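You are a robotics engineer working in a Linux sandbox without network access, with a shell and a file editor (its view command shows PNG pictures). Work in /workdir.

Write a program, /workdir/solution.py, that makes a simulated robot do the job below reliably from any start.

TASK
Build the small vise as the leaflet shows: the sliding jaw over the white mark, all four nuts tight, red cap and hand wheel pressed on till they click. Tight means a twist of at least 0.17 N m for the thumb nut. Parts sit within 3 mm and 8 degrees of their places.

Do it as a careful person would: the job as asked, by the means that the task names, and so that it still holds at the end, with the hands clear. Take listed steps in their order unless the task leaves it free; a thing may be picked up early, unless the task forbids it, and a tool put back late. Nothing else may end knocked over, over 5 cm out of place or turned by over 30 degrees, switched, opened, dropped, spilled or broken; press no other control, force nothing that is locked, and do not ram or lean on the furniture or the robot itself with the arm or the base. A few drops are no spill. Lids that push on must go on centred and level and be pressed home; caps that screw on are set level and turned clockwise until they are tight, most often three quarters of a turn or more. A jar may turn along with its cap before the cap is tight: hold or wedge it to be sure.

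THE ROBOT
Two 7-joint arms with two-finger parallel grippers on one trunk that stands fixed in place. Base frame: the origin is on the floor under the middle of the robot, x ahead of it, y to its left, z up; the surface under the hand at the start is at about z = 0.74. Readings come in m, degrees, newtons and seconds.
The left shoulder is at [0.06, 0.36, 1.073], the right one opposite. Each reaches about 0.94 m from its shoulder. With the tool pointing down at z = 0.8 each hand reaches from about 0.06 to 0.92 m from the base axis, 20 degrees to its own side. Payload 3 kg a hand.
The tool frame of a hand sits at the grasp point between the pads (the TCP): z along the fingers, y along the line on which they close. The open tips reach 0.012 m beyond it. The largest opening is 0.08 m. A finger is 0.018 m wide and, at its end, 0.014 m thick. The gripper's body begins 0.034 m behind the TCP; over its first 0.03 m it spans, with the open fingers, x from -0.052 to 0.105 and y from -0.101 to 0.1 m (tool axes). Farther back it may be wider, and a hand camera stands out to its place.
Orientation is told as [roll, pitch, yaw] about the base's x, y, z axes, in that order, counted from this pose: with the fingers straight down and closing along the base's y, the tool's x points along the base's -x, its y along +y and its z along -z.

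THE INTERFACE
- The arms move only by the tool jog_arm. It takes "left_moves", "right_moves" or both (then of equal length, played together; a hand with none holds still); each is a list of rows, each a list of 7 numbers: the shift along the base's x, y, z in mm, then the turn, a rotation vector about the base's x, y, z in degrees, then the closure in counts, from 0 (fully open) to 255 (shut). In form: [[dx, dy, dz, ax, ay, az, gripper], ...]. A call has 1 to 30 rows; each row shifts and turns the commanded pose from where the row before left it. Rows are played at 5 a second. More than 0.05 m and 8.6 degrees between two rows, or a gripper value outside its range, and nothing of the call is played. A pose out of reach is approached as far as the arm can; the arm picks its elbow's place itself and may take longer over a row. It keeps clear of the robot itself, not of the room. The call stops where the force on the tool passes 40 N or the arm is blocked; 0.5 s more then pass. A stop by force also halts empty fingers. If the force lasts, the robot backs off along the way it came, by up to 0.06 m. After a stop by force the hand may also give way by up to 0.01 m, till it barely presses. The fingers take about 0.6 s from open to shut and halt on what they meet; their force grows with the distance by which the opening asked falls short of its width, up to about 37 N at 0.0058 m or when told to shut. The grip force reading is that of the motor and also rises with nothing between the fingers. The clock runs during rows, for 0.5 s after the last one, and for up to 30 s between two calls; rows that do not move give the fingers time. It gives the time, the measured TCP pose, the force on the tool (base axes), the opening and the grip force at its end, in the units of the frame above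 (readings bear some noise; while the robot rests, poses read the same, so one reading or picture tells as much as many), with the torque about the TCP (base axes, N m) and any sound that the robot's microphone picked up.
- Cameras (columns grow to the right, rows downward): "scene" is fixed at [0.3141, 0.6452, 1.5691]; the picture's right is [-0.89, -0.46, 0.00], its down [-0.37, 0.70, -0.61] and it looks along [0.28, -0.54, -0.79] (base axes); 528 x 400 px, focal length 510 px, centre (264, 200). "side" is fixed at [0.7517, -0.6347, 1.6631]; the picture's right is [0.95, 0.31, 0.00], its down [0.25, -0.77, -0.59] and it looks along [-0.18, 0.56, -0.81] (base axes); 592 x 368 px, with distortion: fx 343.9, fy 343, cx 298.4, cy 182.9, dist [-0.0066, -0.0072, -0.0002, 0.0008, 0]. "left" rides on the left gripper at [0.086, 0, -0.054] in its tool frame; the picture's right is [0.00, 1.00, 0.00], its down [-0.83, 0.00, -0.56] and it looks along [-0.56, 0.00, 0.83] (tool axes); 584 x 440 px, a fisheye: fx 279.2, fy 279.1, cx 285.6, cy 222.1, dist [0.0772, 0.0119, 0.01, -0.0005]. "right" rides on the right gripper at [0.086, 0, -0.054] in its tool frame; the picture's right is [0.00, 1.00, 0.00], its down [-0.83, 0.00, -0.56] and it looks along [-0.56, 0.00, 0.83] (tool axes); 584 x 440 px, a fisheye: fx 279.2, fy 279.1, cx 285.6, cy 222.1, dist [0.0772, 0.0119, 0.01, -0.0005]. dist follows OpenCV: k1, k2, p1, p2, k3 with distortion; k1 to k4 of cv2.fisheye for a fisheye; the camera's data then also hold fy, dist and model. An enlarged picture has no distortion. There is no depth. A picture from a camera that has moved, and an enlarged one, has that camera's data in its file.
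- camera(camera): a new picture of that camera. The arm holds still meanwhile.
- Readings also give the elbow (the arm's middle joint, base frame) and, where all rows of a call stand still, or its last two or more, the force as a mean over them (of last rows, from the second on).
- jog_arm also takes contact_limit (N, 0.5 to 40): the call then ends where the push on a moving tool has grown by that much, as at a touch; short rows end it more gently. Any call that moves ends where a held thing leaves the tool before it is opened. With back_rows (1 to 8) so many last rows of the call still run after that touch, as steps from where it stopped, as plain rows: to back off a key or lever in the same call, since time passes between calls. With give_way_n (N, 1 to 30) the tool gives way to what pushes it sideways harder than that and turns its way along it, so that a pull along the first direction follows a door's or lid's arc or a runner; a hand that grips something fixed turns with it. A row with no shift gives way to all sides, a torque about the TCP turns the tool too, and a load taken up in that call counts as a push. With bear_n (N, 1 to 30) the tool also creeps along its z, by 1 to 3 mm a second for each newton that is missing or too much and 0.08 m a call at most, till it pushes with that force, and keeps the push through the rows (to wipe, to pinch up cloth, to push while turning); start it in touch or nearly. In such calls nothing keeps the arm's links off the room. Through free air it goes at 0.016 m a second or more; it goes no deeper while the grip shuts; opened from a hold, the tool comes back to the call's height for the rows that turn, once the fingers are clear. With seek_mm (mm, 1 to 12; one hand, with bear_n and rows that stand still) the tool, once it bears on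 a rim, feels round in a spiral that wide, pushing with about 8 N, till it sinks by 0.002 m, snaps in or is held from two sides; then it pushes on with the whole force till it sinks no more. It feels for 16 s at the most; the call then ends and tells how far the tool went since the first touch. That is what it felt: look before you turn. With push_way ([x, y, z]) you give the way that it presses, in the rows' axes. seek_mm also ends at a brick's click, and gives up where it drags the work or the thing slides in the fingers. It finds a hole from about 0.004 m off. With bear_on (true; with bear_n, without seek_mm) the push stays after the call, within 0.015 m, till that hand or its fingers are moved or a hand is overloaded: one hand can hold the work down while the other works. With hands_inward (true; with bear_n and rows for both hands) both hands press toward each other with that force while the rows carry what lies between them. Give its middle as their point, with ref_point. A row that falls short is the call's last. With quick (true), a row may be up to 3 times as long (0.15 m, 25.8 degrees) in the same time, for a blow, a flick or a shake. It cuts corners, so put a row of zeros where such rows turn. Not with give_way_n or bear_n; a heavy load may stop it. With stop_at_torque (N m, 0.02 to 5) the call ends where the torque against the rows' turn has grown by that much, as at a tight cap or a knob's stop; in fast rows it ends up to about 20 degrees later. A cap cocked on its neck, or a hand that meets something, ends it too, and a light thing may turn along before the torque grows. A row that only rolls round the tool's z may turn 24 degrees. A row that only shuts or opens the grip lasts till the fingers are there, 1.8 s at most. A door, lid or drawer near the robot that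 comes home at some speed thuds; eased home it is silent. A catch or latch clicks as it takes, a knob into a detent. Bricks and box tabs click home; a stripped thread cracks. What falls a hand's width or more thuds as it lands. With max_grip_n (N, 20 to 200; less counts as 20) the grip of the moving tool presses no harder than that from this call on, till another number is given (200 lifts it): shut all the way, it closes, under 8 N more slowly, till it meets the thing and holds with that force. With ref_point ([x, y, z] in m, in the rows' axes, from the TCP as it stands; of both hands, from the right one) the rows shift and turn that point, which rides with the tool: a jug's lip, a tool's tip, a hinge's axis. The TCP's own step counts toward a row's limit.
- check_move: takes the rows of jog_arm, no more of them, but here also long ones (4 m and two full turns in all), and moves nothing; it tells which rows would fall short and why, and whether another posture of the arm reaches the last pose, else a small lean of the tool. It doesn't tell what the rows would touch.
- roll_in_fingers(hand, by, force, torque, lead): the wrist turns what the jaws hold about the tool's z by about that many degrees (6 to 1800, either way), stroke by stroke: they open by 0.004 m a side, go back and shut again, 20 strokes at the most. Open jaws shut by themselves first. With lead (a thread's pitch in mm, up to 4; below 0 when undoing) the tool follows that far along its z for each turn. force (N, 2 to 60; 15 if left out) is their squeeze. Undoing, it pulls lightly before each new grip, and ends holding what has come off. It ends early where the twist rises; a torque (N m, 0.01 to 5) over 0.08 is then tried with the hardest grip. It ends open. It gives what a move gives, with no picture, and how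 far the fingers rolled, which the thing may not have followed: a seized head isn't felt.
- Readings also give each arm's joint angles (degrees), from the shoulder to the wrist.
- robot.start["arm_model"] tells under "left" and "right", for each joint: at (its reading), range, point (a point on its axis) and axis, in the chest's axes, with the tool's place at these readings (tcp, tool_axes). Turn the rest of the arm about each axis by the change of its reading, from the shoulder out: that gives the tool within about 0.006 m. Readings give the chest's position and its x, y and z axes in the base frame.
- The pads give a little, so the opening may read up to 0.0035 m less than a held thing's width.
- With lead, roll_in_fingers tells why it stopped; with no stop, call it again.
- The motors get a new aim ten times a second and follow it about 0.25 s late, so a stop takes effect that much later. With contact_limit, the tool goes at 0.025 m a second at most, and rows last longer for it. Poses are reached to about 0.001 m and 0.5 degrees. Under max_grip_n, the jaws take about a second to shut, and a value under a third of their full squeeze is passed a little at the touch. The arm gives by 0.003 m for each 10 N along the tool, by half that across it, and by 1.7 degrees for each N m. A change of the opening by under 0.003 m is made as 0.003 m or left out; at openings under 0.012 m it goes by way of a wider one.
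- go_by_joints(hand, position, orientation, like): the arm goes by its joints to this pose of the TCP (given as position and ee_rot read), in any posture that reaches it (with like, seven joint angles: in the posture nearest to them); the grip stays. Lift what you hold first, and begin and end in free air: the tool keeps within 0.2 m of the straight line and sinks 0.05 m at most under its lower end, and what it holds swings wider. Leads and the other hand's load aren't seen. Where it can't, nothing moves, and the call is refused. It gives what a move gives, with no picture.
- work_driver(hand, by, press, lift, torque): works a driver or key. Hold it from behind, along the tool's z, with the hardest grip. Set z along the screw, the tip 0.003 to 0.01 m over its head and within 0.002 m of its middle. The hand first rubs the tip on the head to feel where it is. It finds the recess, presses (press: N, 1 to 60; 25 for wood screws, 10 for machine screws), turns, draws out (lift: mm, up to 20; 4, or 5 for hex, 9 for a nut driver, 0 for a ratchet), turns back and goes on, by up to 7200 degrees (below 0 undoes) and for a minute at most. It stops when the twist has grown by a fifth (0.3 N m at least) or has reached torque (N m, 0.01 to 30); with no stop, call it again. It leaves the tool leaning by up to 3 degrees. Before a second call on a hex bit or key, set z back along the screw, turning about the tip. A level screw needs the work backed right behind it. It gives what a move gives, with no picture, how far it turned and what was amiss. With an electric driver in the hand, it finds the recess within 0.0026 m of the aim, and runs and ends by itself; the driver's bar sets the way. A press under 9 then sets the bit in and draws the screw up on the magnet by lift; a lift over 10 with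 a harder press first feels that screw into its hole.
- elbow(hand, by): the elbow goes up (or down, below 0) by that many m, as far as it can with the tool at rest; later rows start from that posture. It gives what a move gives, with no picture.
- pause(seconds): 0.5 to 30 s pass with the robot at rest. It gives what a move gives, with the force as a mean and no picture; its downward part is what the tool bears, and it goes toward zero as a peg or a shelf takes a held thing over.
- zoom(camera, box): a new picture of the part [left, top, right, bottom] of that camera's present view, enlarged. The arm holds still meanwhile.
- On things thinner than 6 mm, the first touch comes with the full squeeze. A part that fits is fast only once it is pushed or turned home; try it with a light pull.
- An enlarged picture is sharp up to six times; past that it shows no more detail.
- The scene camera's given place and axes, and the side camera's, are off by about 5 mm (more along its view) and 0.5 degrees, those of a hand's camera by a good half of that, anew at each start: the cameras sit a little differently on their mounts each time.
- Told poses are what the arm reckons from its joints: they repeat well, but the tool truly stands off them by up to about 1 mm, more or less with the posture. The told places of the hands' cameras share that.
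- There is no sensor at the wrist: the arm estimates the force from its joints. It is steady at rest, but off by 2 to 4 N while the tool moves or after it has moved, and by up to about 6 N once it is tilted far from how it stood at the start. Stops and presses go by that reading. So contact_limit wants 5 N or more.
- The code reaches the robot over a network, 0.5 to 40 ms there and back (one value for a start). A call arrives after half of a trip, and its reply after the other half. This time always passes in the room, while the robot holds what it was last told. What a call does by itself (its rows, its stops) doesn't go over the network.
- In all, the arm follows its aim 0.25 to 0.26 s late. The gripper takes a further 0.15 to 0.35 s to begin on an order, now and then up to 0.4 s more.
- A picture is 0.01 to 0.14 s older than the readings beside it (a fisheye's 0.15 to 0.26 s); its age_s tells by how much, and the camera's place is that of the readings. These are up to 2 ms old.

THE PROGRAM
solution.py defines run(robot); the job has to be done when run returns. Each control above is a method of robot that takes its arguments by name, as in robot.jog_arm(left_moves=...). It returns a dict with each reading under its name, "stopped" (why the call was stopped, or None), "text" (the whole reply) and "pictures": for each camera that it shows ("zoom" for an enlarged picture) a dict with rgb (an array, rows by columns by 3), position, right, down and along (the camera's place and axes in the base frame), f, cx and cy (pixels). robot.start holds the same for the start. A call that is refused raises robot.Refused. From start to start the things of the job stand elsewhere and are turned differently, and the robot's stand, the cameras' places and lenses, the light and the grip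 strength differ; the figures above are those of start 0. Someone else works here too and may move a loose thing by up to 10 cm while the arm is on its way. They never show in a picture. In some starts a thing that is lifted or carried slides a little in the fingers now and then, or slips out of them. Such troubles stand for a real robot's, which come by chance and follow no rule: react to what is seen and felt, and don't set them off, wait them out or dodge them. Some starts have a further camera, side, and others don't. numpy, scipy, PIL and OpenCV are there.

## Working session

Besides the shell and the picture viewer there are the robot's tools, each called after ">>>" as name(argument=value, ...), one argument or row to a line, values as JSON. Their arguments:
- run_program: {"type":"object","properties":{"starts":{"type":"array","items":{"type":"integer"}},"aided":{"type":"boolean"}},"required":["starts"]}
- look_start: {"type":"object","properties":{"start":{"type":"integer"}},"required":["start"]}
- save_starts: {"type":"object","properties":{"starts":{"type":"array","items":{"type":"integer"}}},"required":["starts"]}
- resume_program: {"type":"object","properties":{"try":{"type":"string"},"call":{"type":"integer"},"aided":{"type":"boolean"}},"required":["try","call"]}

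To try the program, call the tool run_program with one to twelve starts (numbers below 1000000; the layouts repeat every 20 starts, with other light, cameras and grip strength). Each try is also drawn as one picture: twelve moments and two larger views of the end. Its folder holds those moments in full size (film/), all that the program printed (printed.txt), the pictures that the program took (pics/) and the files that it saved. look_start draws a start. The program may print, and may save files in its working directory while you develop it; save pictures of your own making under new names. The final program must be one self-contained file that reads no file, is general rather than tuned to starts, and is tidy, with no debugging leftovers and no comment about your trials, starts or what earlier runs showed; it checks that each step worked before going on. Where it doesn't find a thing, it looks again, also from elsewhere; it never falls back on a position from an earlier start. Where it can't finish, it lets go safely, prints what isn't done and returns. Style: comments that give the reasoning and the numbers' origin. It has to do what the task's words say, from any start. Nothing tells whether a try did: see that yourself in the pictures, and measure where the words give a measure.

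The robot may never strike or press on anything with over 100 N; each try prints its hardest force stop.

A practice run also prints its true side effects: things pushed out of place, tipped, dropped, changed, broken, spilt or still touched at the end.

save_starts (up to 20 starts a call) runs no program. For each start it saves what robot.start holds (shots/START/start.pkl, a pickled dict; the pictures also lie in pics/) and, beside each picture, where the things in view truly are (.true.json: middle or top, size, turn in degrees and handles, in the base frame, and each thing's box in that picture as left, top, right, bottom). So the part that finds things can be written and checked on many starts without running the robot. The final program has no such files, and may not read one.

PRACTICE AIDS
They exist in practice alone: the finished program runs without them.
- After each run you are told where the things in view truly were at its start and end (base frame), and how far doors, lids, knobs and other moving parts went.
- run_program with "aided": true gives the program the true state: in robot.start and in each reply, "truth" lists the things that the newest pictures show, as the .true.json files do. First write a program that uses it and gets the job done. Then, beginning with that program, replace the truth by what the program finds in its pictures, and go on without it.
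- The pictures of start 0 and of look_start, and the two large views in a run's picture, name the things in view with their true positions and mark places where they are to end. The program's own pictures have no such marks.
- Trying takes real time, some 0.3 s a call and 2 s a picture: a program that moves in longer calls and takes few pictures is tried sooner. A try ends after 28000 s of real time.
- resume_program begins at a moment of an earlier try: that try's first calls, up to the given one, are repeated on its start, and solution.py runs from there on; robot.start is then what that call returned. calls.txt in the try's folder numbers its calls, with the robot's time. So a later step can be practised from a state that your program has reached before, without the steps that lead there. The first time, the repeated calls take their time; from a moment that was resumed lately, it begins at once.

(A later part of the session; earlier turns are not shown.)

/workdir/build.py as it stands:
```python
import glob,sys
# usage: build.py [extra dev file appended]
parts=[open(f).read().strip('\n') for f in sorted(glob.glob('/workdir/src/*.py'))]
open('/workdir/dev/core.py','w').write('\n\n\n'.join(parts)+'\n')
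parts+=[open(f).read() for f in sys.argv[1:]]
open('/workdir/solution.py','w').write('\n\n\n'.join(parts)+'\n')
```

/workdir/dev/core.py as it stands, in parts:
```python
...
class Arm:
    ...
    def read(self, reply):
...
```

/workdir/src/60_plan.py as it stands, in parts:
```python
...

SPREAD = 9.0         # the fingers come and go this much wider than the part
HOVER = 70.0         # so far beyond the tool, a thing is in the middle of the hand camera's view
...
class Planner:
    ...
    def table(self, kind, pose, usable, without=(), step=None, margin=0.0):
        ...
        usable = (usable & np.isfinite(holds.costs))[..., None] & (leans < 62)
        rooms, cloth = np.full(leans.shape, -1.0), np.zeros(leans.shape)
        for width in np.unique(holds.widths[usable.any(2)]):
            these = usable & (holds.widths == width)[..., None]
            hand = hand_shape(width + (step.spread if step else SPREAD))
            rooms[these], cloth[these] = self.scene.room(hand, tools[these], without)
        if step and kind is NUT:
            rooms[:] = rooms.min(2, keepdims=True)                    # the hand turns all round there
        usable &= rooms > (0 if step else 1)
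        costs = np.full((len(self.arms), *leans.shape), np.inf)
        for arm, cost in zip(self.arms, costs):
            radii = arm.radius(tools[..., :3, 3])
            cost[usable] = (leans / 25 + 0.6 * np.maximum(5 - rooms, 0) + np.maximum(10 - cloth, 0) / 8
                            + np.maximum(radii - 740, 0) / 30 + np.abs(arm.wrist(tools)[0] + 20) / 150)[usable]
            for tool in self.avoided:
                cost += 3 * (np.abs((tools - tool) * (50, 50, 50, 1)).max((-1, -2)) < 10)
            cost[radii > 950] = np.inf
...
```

View /workdir/pics/m.png

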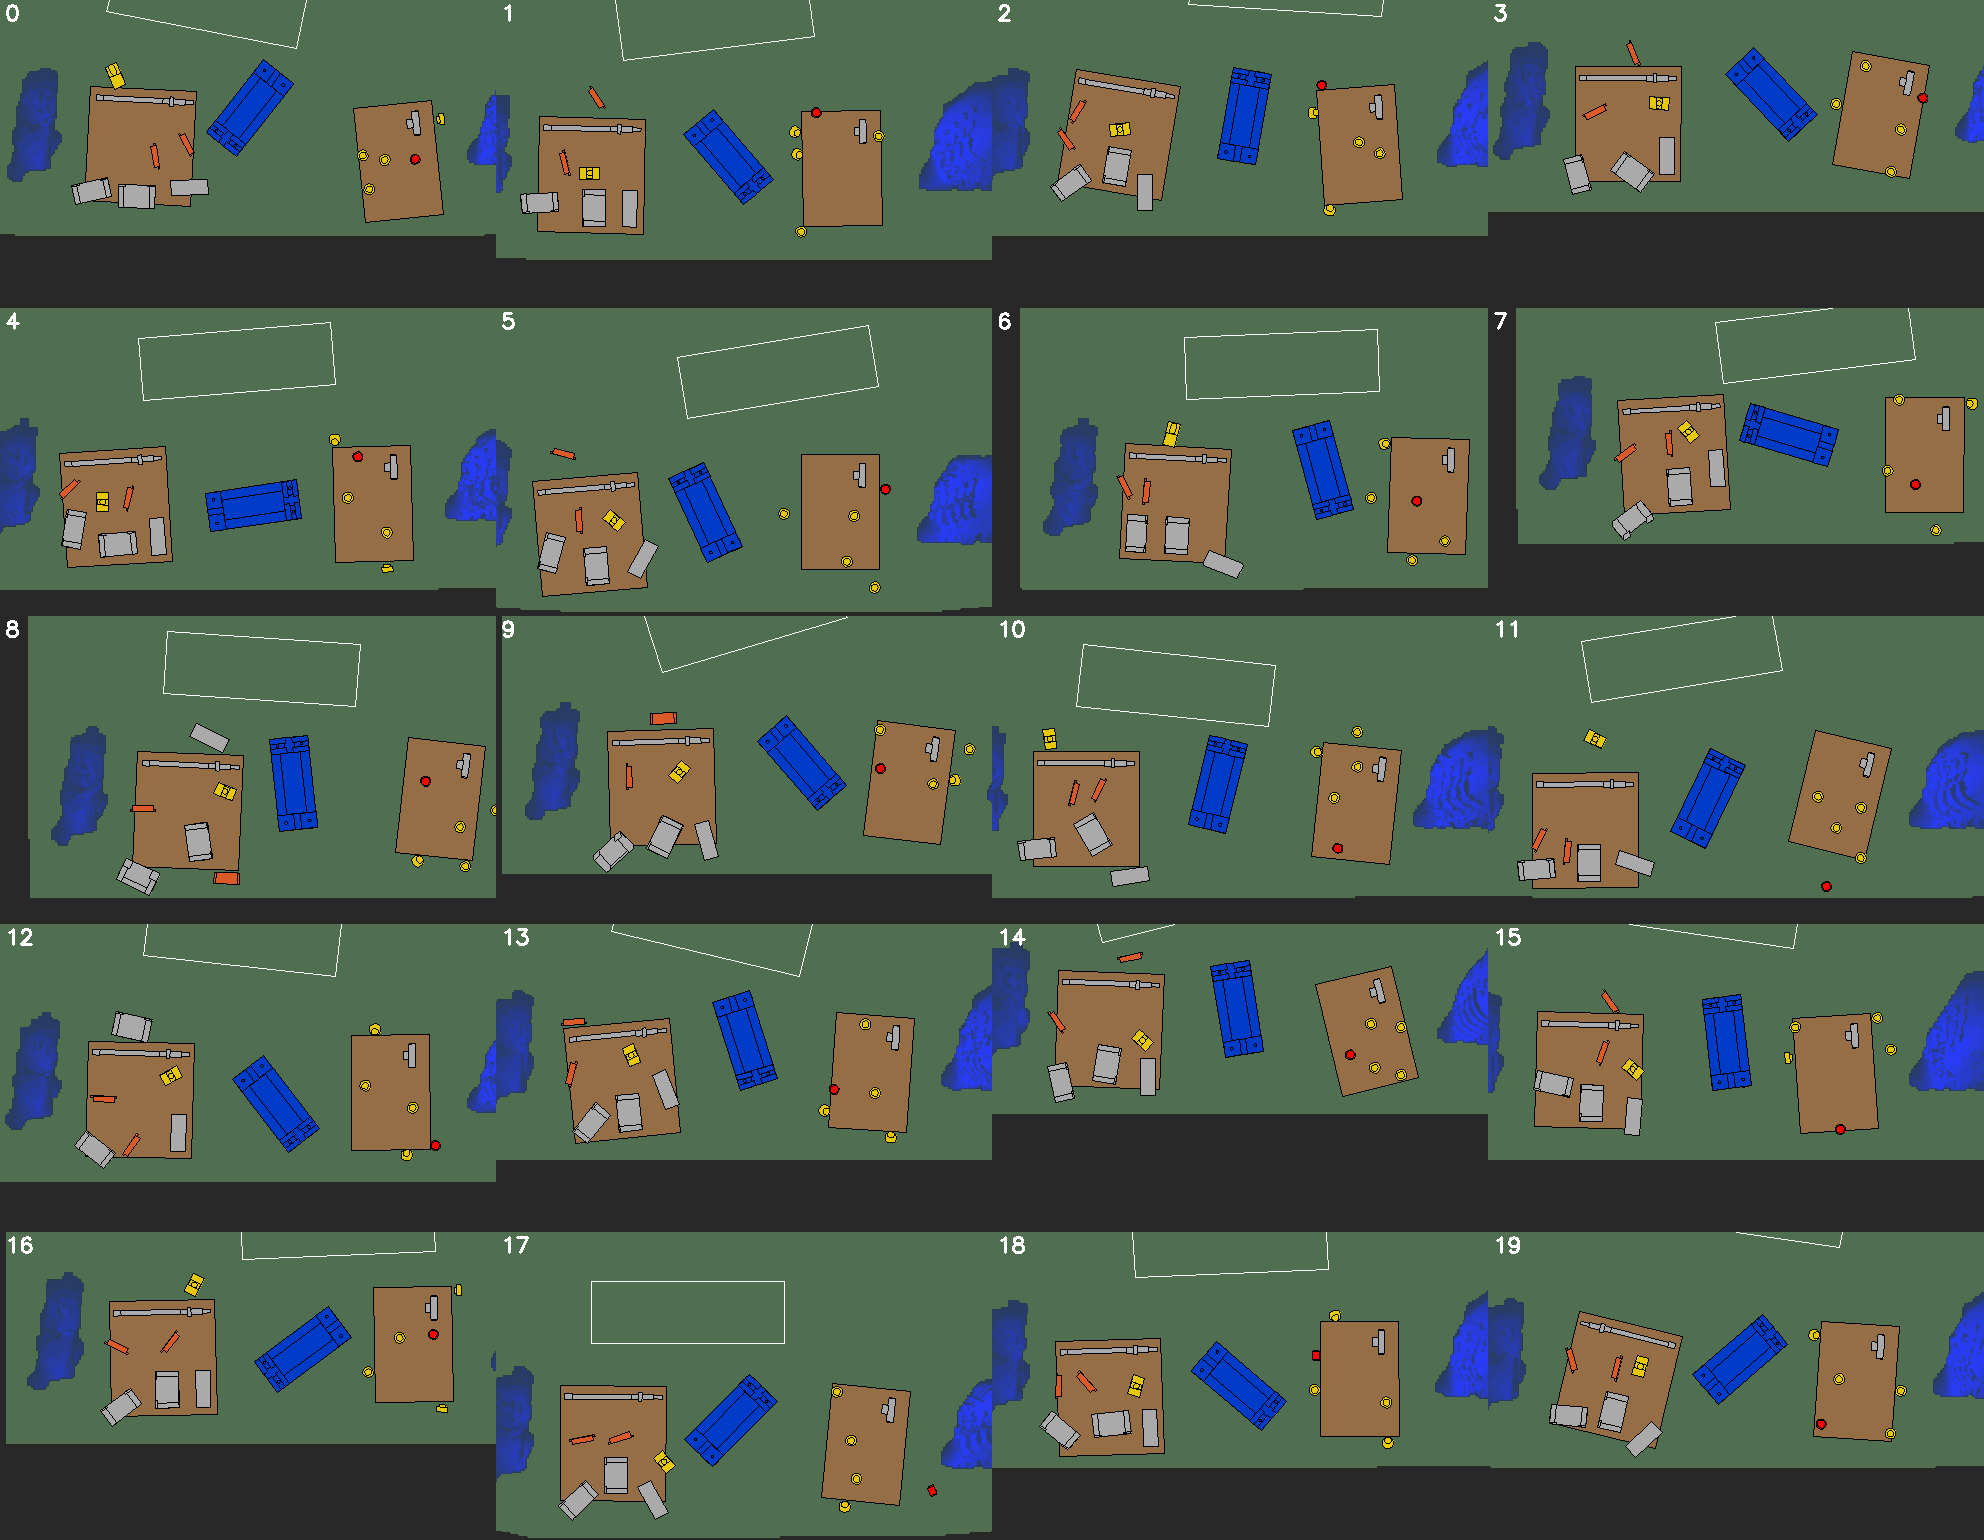

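```bash
cd /workdir && python - <<'EOF'
p='src/60_plan.py'; s=open(p).read()
s=s.replace("SPREAD = 9.0         # the fingers come and go this much wider than the part","SPREAD = 5.0         # the fingers come and go at least this much wider than the part")
s=s.replace("usable &= rooms > (0 if step else 1)","usable &= rooms > (0 if step else 0.6)")
open(p,'w').write(s)
EOF
python build.py; cd dev; export OMP_NUM_THREADS=1 OPENBLAS_NUM_THREADS=1; (timeout 500 python c11.py 0 1 2 3 4 5 6 7 8 9 > /tmp/a.txt 2>&1 &) ; timeout 500 python c11.py 11 10 12 13 14 15 16 17 18 19 > /tmp/b.txt 2>&1; sleep 40; cat /tmp/a.txt /tmp/b.txt | sed -E 's/ \| (spin|fixe|keep|nut|sadd|slid|cap|face|whee) [lr][0-5]( |$)/ /g; s/ \| (spin|fixe|keep|nut|sadd|slid|cap|face|whee) [lr][0-5]( |$)/ /g;s/ \| (spin|fixe|keep|nut|sadd|slid|cap|face|whee) [lr][0-5]( |$)/ /g'
```

```text
0 7s h1.0 | 3s | nut r12(9>13 t20) r4 
1 6s h0.0 | 3s | spin l7 | nut NONE | nut NONE | face l6 
2 7s h0.0 | 2s | spin l7 | nut l10 | nut r10(38>20 t10) r1 | face l6 
3 6s h1.0 | 2s | spin l6 | slid r1 | face l6(1>0 t0) r5 
4 12s h0.0 | 3s | spin l7 | nut r4[5s](27>10 t10) l0 | nut l10(30>13 t0) r5 | face l6 
5 22s h0.0 | 3s | nut l22[7s](31>50 t10) r9(10>23 t10) l4 | nut l22[5s](31>40 t20) r11(20>13 t10) r6 | face l6 
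6 11s h0.0 | 3s | nut r3(10>10 t0) l0 | nut r22(19>50 t20) l8(30>3 t10) r4 | face l6 
7 9s h0.0 | 2s | spin l8 | nut r18 | nut r19(31>50 t10) l8(30>13 t0) r4 | face l7 
8 9s h0.0 | 3s | nut r26(18>50 t20) l12(20>17 t10) r5 | nut NONE | face NONE 
9 14s h0.0 | 3s | nut r21 | nut r35(31>50 t10) r12(10>23 t10) r6 | face NONE 
11 7s h0.0 | 3s | sadd l1 | face l6 
10 12s hinf drag l [-25.   0.] 0 c1.2 | 1s | keep NONE | nut r5(7>10 t0) l1 | nut r23(51>20 t20) l10(30>3 t10) l4 | face l6 
12 7s h0.0 | 3s | spin l7 | nut l8 | nut r9(12>3 t0) r4 | face l6 
13 6s h0.0 | 3s | spin l7 | nut l7 | nut NONE | face l11 
14 8s hinf drag r [-50. -25.] -0 c1.6 | 5s | sadd l1 | face l7 | face l7 | whee r9
15 12s h0.0 | 2s | nut r11(20>17 t10) r5 | nut r27(19>50 t20) l13(20>23 t0) l7 | face l7(0>0 t0) l6 | whee r6
16 10s h1.0 | 3s | nut r9(10>33 t0) l5 | nut r11(11>23 t10) l7 | face l7 
17 8s h0.0 | 3s | nut l6 | cap l15(40>40 t10) r3 | face l6 
18 9s h0.0 | 3s | nut l7 | nut r8(12>3 t0) r4 | cap r13(26>50 t10) l2 | face l6 
19 8s h0.0 | 3s | nut r9(6>20 t20) r1 | face l6 
```

```bash
cd /workdir && wc -l src/*.py dev/*.py && cat build.py && cat src/00_head.py src/10_geometry.py
```

```text
    12 src/00_head.py
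   252 src/10_geometry.py
   145 src/20_shapes.py
   206 src/30_vision.py
   158 src/40_arm.py
   300 src/50_scene.py
   275 src/60_plan.py
    14 dev/c1.py
    12 dev/c10.py
    23 dev/c11.py
    30 dev/c2.py
    11 dev/c3.py
    10 dev/c4.py
    19 dev/c5.py
    12 dev/c6.py
     4 dev/c7.py
     9 dev/c8.py
    15 dev/c9.py
  1360 dev/core.py
    51 dev/data.py
    27 dev/debug.py
    72 dev/e1.py
     5 dev/e2.py
    33 dev/e3.py
    33 dev/e4.py
    52 dev/e5.py
    19 dev/e6.py
    50 dev/elib.py
     5 dev/head.py
    42 dev/lib0.py
    12 dev/m1.py
    37 dev/m2.py
    16 dev/m3.py
    19 dev/m4.py
    36 dev/m5.py
    37 dev/m6.py
    32 dev/m7.py
    95 dev/measure.py
    13 dev/t1.py
  3553 total
import glob,sys
# usage: build.py [extra dev file appended]
parts=[open(f).read().strip('\n') for f in sorted(glob.glob('/workdir/src/*.py'))]
open('/workdir/dev/core.py','w').write('\n\n\n'.join(parts)+'\n')
parts+=[open(f).read() for f in sys.argv[1:]]
open('/workdir/solution.py','w').write('\n\n\n'.join(parts)+'\n')
"""Builds the small vise in the order of its leaflet.

Every thing is found by fitting a model of its edges to pictures of the hand cameras.
"""
from copy import copy
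from dataclasses import dataclass, field, replace
from functools import cached_property, lru_cache

import cv2
import numpy as np
from numpy.linalg import inv, norm
from scipy.spatial.transform import Rotation
# ---------------------------------------------------------------------------------------------
# Geometry. Lengths are in mm, angles in degrees, poses are 4 x 4 matrices.
# ---------------------------------------------------------------------------------------------

X, Y, Z = np.eye(3)


def frame(rot=None, at=(0, 0, 0)):
    pose = np.eye(4)
    if rot is not None:
        pose[:3, :3] = rot
    pose[:3, 3] = at
    return pose


def shift(x=0.0, y=0.0, z=0.0):
    return frame(None, (x, y, z))


def moved(poses, by):
    """The pose, or each of many, shifted along the base's axes."""
    poses = np.array(poses, float)
    poses[..., :3, 3] += by
    return poses


def turn(vector):
    return Rotation.from_rotvec(np.asarray(vector, float), degrees=True).as_matrix()


def turn_of(rot):
    return Rotation.from_matrix(rot).as_rotvec(degrees=True)


def unit(v):
    return v / (norm(v, axis=-1, keepdims=True) + 1e-12)


def angle(a, b):
    return float(np.degrees(np.arccos(np.clip(unit(a) @ unit(b), -1, 1))))


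def wrap(degrees):
    return (degrees + 180) % 360 - 180


def swing(a, b):
    """The smallest turn that takes direction a to direction b."""
    axis = np.cross(a, b)
    if norm(axis) < 1e-9:
        axis = np.cross(a, X if abs(a[0]) < 0.9 else Y)
    return turn(unit(axis) * angle(a, b))


def heading(v):
    return np.degrees(np.arctan2(v[..., 1], v[..., 0]))


def yaw_of(rot):
    """The turn about z that is left when a rotation's lean is taken away."""
    return np.degrees(np.arctan2(rot[..., 1, 0] - rot[..., 0, 1], rot[..., 0, 0] + rot[..., 1, 1]))


def place(pose, points):
    return np.asarray(points, float) @ pose[:3, :3].T + pose[:3, 3]


def unplace(pose, points):
    return (np.asarray(points, float) - pose[:3, 3]) @ pose[:3, :3]


def place_each(poses, points):
    return points @ poses[:, :3, :3].transpose(0, 2, 1) + poses[:, None, :3, 3]


def grid(*axes):
    return np.stack(np.meshgrid(*axes, indexing="ij"), -1).reshape(-1, len(axes))


def sphere(count):
    """Evenly spread directions (a Fibonacci spiral)."""
    k = np.arange(count) + 0.5
    z, a = 1 - 2 * k / count, k * np.pi * (3 - 5 ** 0.5)
    return np.c_[np.sqrt(1 - z * z) * np.cos(a), np.sqrt(1 - z * z) * np.sin(a), z]


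class Shape:
    """A rigid thing: boxes and upright rods for its bulk, lines and rings for what a camera sees."""

    def __init__(self, step=2.0):
        self.step = step                                      # between the points of an edge
        self.boxes, self.rods = np.zeros((0, 2, 3)), np.zeros((0, 5))
        self.points, self.tangents = np.zeros((0, 3)), np.zeros((0, 3))
        self.outlined = []                                    # rods whose flanks show as edges

    def box(self, x, y, z):
        self.boxes = np.r_[self.boxes, [np.sort([x, y, z]).T]]
        return self

    def rod(self, radius, z, at=(0, 0), outline=True):
        self.rods = np.r_[self.rods, [[*at, radius, *z]]]
        if outline:
            self.outlined.append((*at, radius, *z))
        return self

    def _spread(self, length):
        count = max(1, round(length / self.step))
        return (np.arange(count)[:, None] + 0.5) / count

    def line(self, *corners):
        for a, b in zip(np.array(corners[:-1], float), np.array(corners[1:], float)):
            points = a + self._spread(norm(b - a)) * (b - a)
            self.points = np.r_[self.points, points]
            self.tangents = np.r_[self.tangents, np.tile(unit(b - a), (len(points), 1))]
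        return self

    def loop(self, corners, z):
        return self.line(*[(x, y, z) for x, y in list(corners) + [corners[0]]])

    def uprights(self, corners, z):
        for x, y in corners:
            self.line((x, y, z[0]), (x, y, z[1]))
        return self

    def prism(self, corners, z):
        return self.loop(corners, z[0]).loop(corners, z[1]).uprights(corners, z)

    def ring(self, radius, z, at=(0, 0), count=12):
        a = 2 * np.pi * self._spread(max(2 * np.pi * radius, count * self.step))
        self.points = np.r_[self.points, np.c_[radius * np.cos(a), radius * np.sin(a), 0 * a] + [*at, z]]
        self.tangents = np.r_[self.tangents, np.c_[-np.sin(a), np.cos(a), 0 * a]]
        return self

    def edges(self, eye):
        """Points and directions of the edges that show from eye (in the shape's own frame)."""
        points, tangents = [self.points], [self.tangents]
        for x, y, radius, z0, z1 in self.outlined:
            away = eye[:2] - (x, y)
            if norm(away) > 0.25 * norm(eye):                 # seen end-on, a flank is no edge
                z = z0 + self._spread(z1 - z0) * (z1 - z0)
                for side in (-1, 1):
                    a = np.arctan2(away[1], away[0]) + side * np.arccos(min(1, radius / norm(away)))
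                    points.append(np.c_[0 * z + x + radius * np.cos(a), 0 * z + y + radius * np.sin(a), z])
                    tangents.append(np.tile(Z, (len(z), 1)))
        points, tangents = np.vstack(points), np.vstack(tangents)
        shown = ~self.hides(points, eye, -0.25)
        shown &= np.abs(np.sum(unit(eye - points) * tangents, 1)) < 0.95
        return points[shown], tangents[shown]

    @lru_cache(maxsize=4000)
    def sketch(self, *way):
        """Some 80 points of the edges that show from afar that way, with their directions."""
        points, tangents = self.edges(self.middle + 350 * unit(np.array(way, float)))
        picked = np.int32(np.linspace(0, len(points) - 1, 80))
        return np.float32([points[picked], tangents[picked]])

    def hides(self, points, eye, grow):
        """Which points' lines of sight pass through the bulk, grown by so much."""
        ray = eye - points + 1e-9
        hidden = np.zeros(len(points), bool)
        if len(self.boxes):
            a = (self.boxes[:, None, 0] - grow - points) / ray
            b = (self.boxes[:, None, 1] + grow - points) / ray
            first, last = np.minimum(a, b).max(2), np.maximum(a, b).min(2)
            hidden |= (np.maximum(first, 0) < np.minimum(last, 1)).any(0)
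        if len(self.rods):
            off = points[:, :2] - self.rods[:, None, :2]
            qa, qb = np.sum(ray[:, :2] ** 2, 1), np.sum(off * ray[:, :2], 2)
            root = qb ** 2 - qa * (np.sum(off ** 2, 2) - (self.rods[:, 2:3] + grow) ** 2)
            root = np.sqrt(np.maximum(root, 0))
            a = (self.rods[:, 3:4] - grow - points[:, 2]) / ray[:, 2]
            b = (self.rods[:, 4:5] + grow - points[:, 2]) / ray[:, 2]
            first = np.maximum(np.maximum((-qb - root) / qa, np.minimum(a, b)), 0)
            hidden |= (first < np.minimum(np.minimum((-qb + root) / qa, np.maximum(a, b)), 1)).any(0)
        return hidden

    def distance(self, points):
        """Signed distance of points from the bulk; beside edges it comes out a little short."""
        x, y, z = np.float32(points).T.copy()
        best = np.full(x.shape, np.inf, np.float32)
        for (x0, y0, z0), (x1, y1, z1) in self.boxes.tolist():
            level = np.maximum(np.maximum(x0 - x, x - x1), np.maximum(y0 - y, y - y1))
            best = np.minimum(best, np.maximum(level, np.maximum(z0 - z, z - z1)))
        for cx, cy, radius, z0, z1 in self.rods.tolist():
            level = np.sqrt((x - cx) ** 2 + (y - cy) ** 2) - radius
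            best = np.minimum(best, np.maximum(level, np.maximum(z0 - z, z - z1)))
        return best.T

    def surface(self, step):
        """Points about so far apart all over the bulk's outside."""
        def ticks(a, b):
            return np.linspace(a, b, int(np.ceil((b - a) / step)) + 1)

        points = [grid(*[ticks(a, b) for a, b in box.T]) for box in self.boxes]
        for x, y, radius, z0, z1 in self.rods:
            for r in ticks(0, radius):
                a, z = grid(np.linspace(0, 2 * np.pi, 4 * int(1 + 1.6 * r / step), endpoint=False), ticks(z0, z1)).T
                points.append(np.c_[x + r * np.cos(a), y + r * np.sin(a), z])
        points = np.unique(np.vstack(points).round(3), axis=0)
        return points[self.distance(points) > -0.01]

    @cached_property
    def skin(self):
        return self.surface(2 * self.step) if len(self.boxes) + len(self.rods) else self.points

    @cached_property
    def tips(self):
        """Points along the edges of its boxes and the rims of its rods: where it would touch a flat thing."""
        ring = np.array([turn(a * Z) @ X for a in range(0, 360, 30)])
        points = [radius * ring + (x, y, z) for x, y, radius, *ends in self.rods for z in ends]
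        for box in self.boxes:
            for k in range(3):
                ticks = np.linspace(*box[:, k], int(2 + np.sqrt(np.ptp(box[:, k])) / 2.5))
                points.append(grid(*[ticks if i == k else box[:, i] for i in range(3)]))
        return np.unique(np.vstack(points), axis=0)

    @cached_property
    def middle(self):
        return (self.skin.min(0) + self.skin.max(0)) / 2

    @cached_property
    def corners(self):
        return grid(*np.c_[self.skin.min(0), self.skin.max(0)])

    @cached_property
    def radius(self):
        return norm(self.skin - self.middle, axis=1).max()


class Group(Shape):
    """Shapes that move as one; members are pairs of a shape and its pose in the group."""

    def __init__(self, members):
        super().__init__()
        self.members = members
        self.skin = np.vstack([place(pose, shape.skin) for shape, pose in members])

    def edges(self, eye):
        found = [(pose, *shape.edges(unplace(pose, eye))) for shape, pose in self.members]
        points = np.vstack([place(pose, points) for pose, points, _ in found])
        tangents = np.vstack([tangents @ pose[:3, :3].T for pose, _, tangents in found])
        hidden = np.any([shape.hides(unplace(pose, points), unplace(pose, eye), -1.0) for shape, pose in self.members], 0)
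        return points[~hidden], tangents[~hidden]


def oblong(x, y):
    return [(-x, -y), (x, -y), (x, y), (-x, y)]


def mirrored(half):
    """A closed outline from its half on the +y side."""
    return list(half) + [(x, -y) for x, y in half[::-1]]
```

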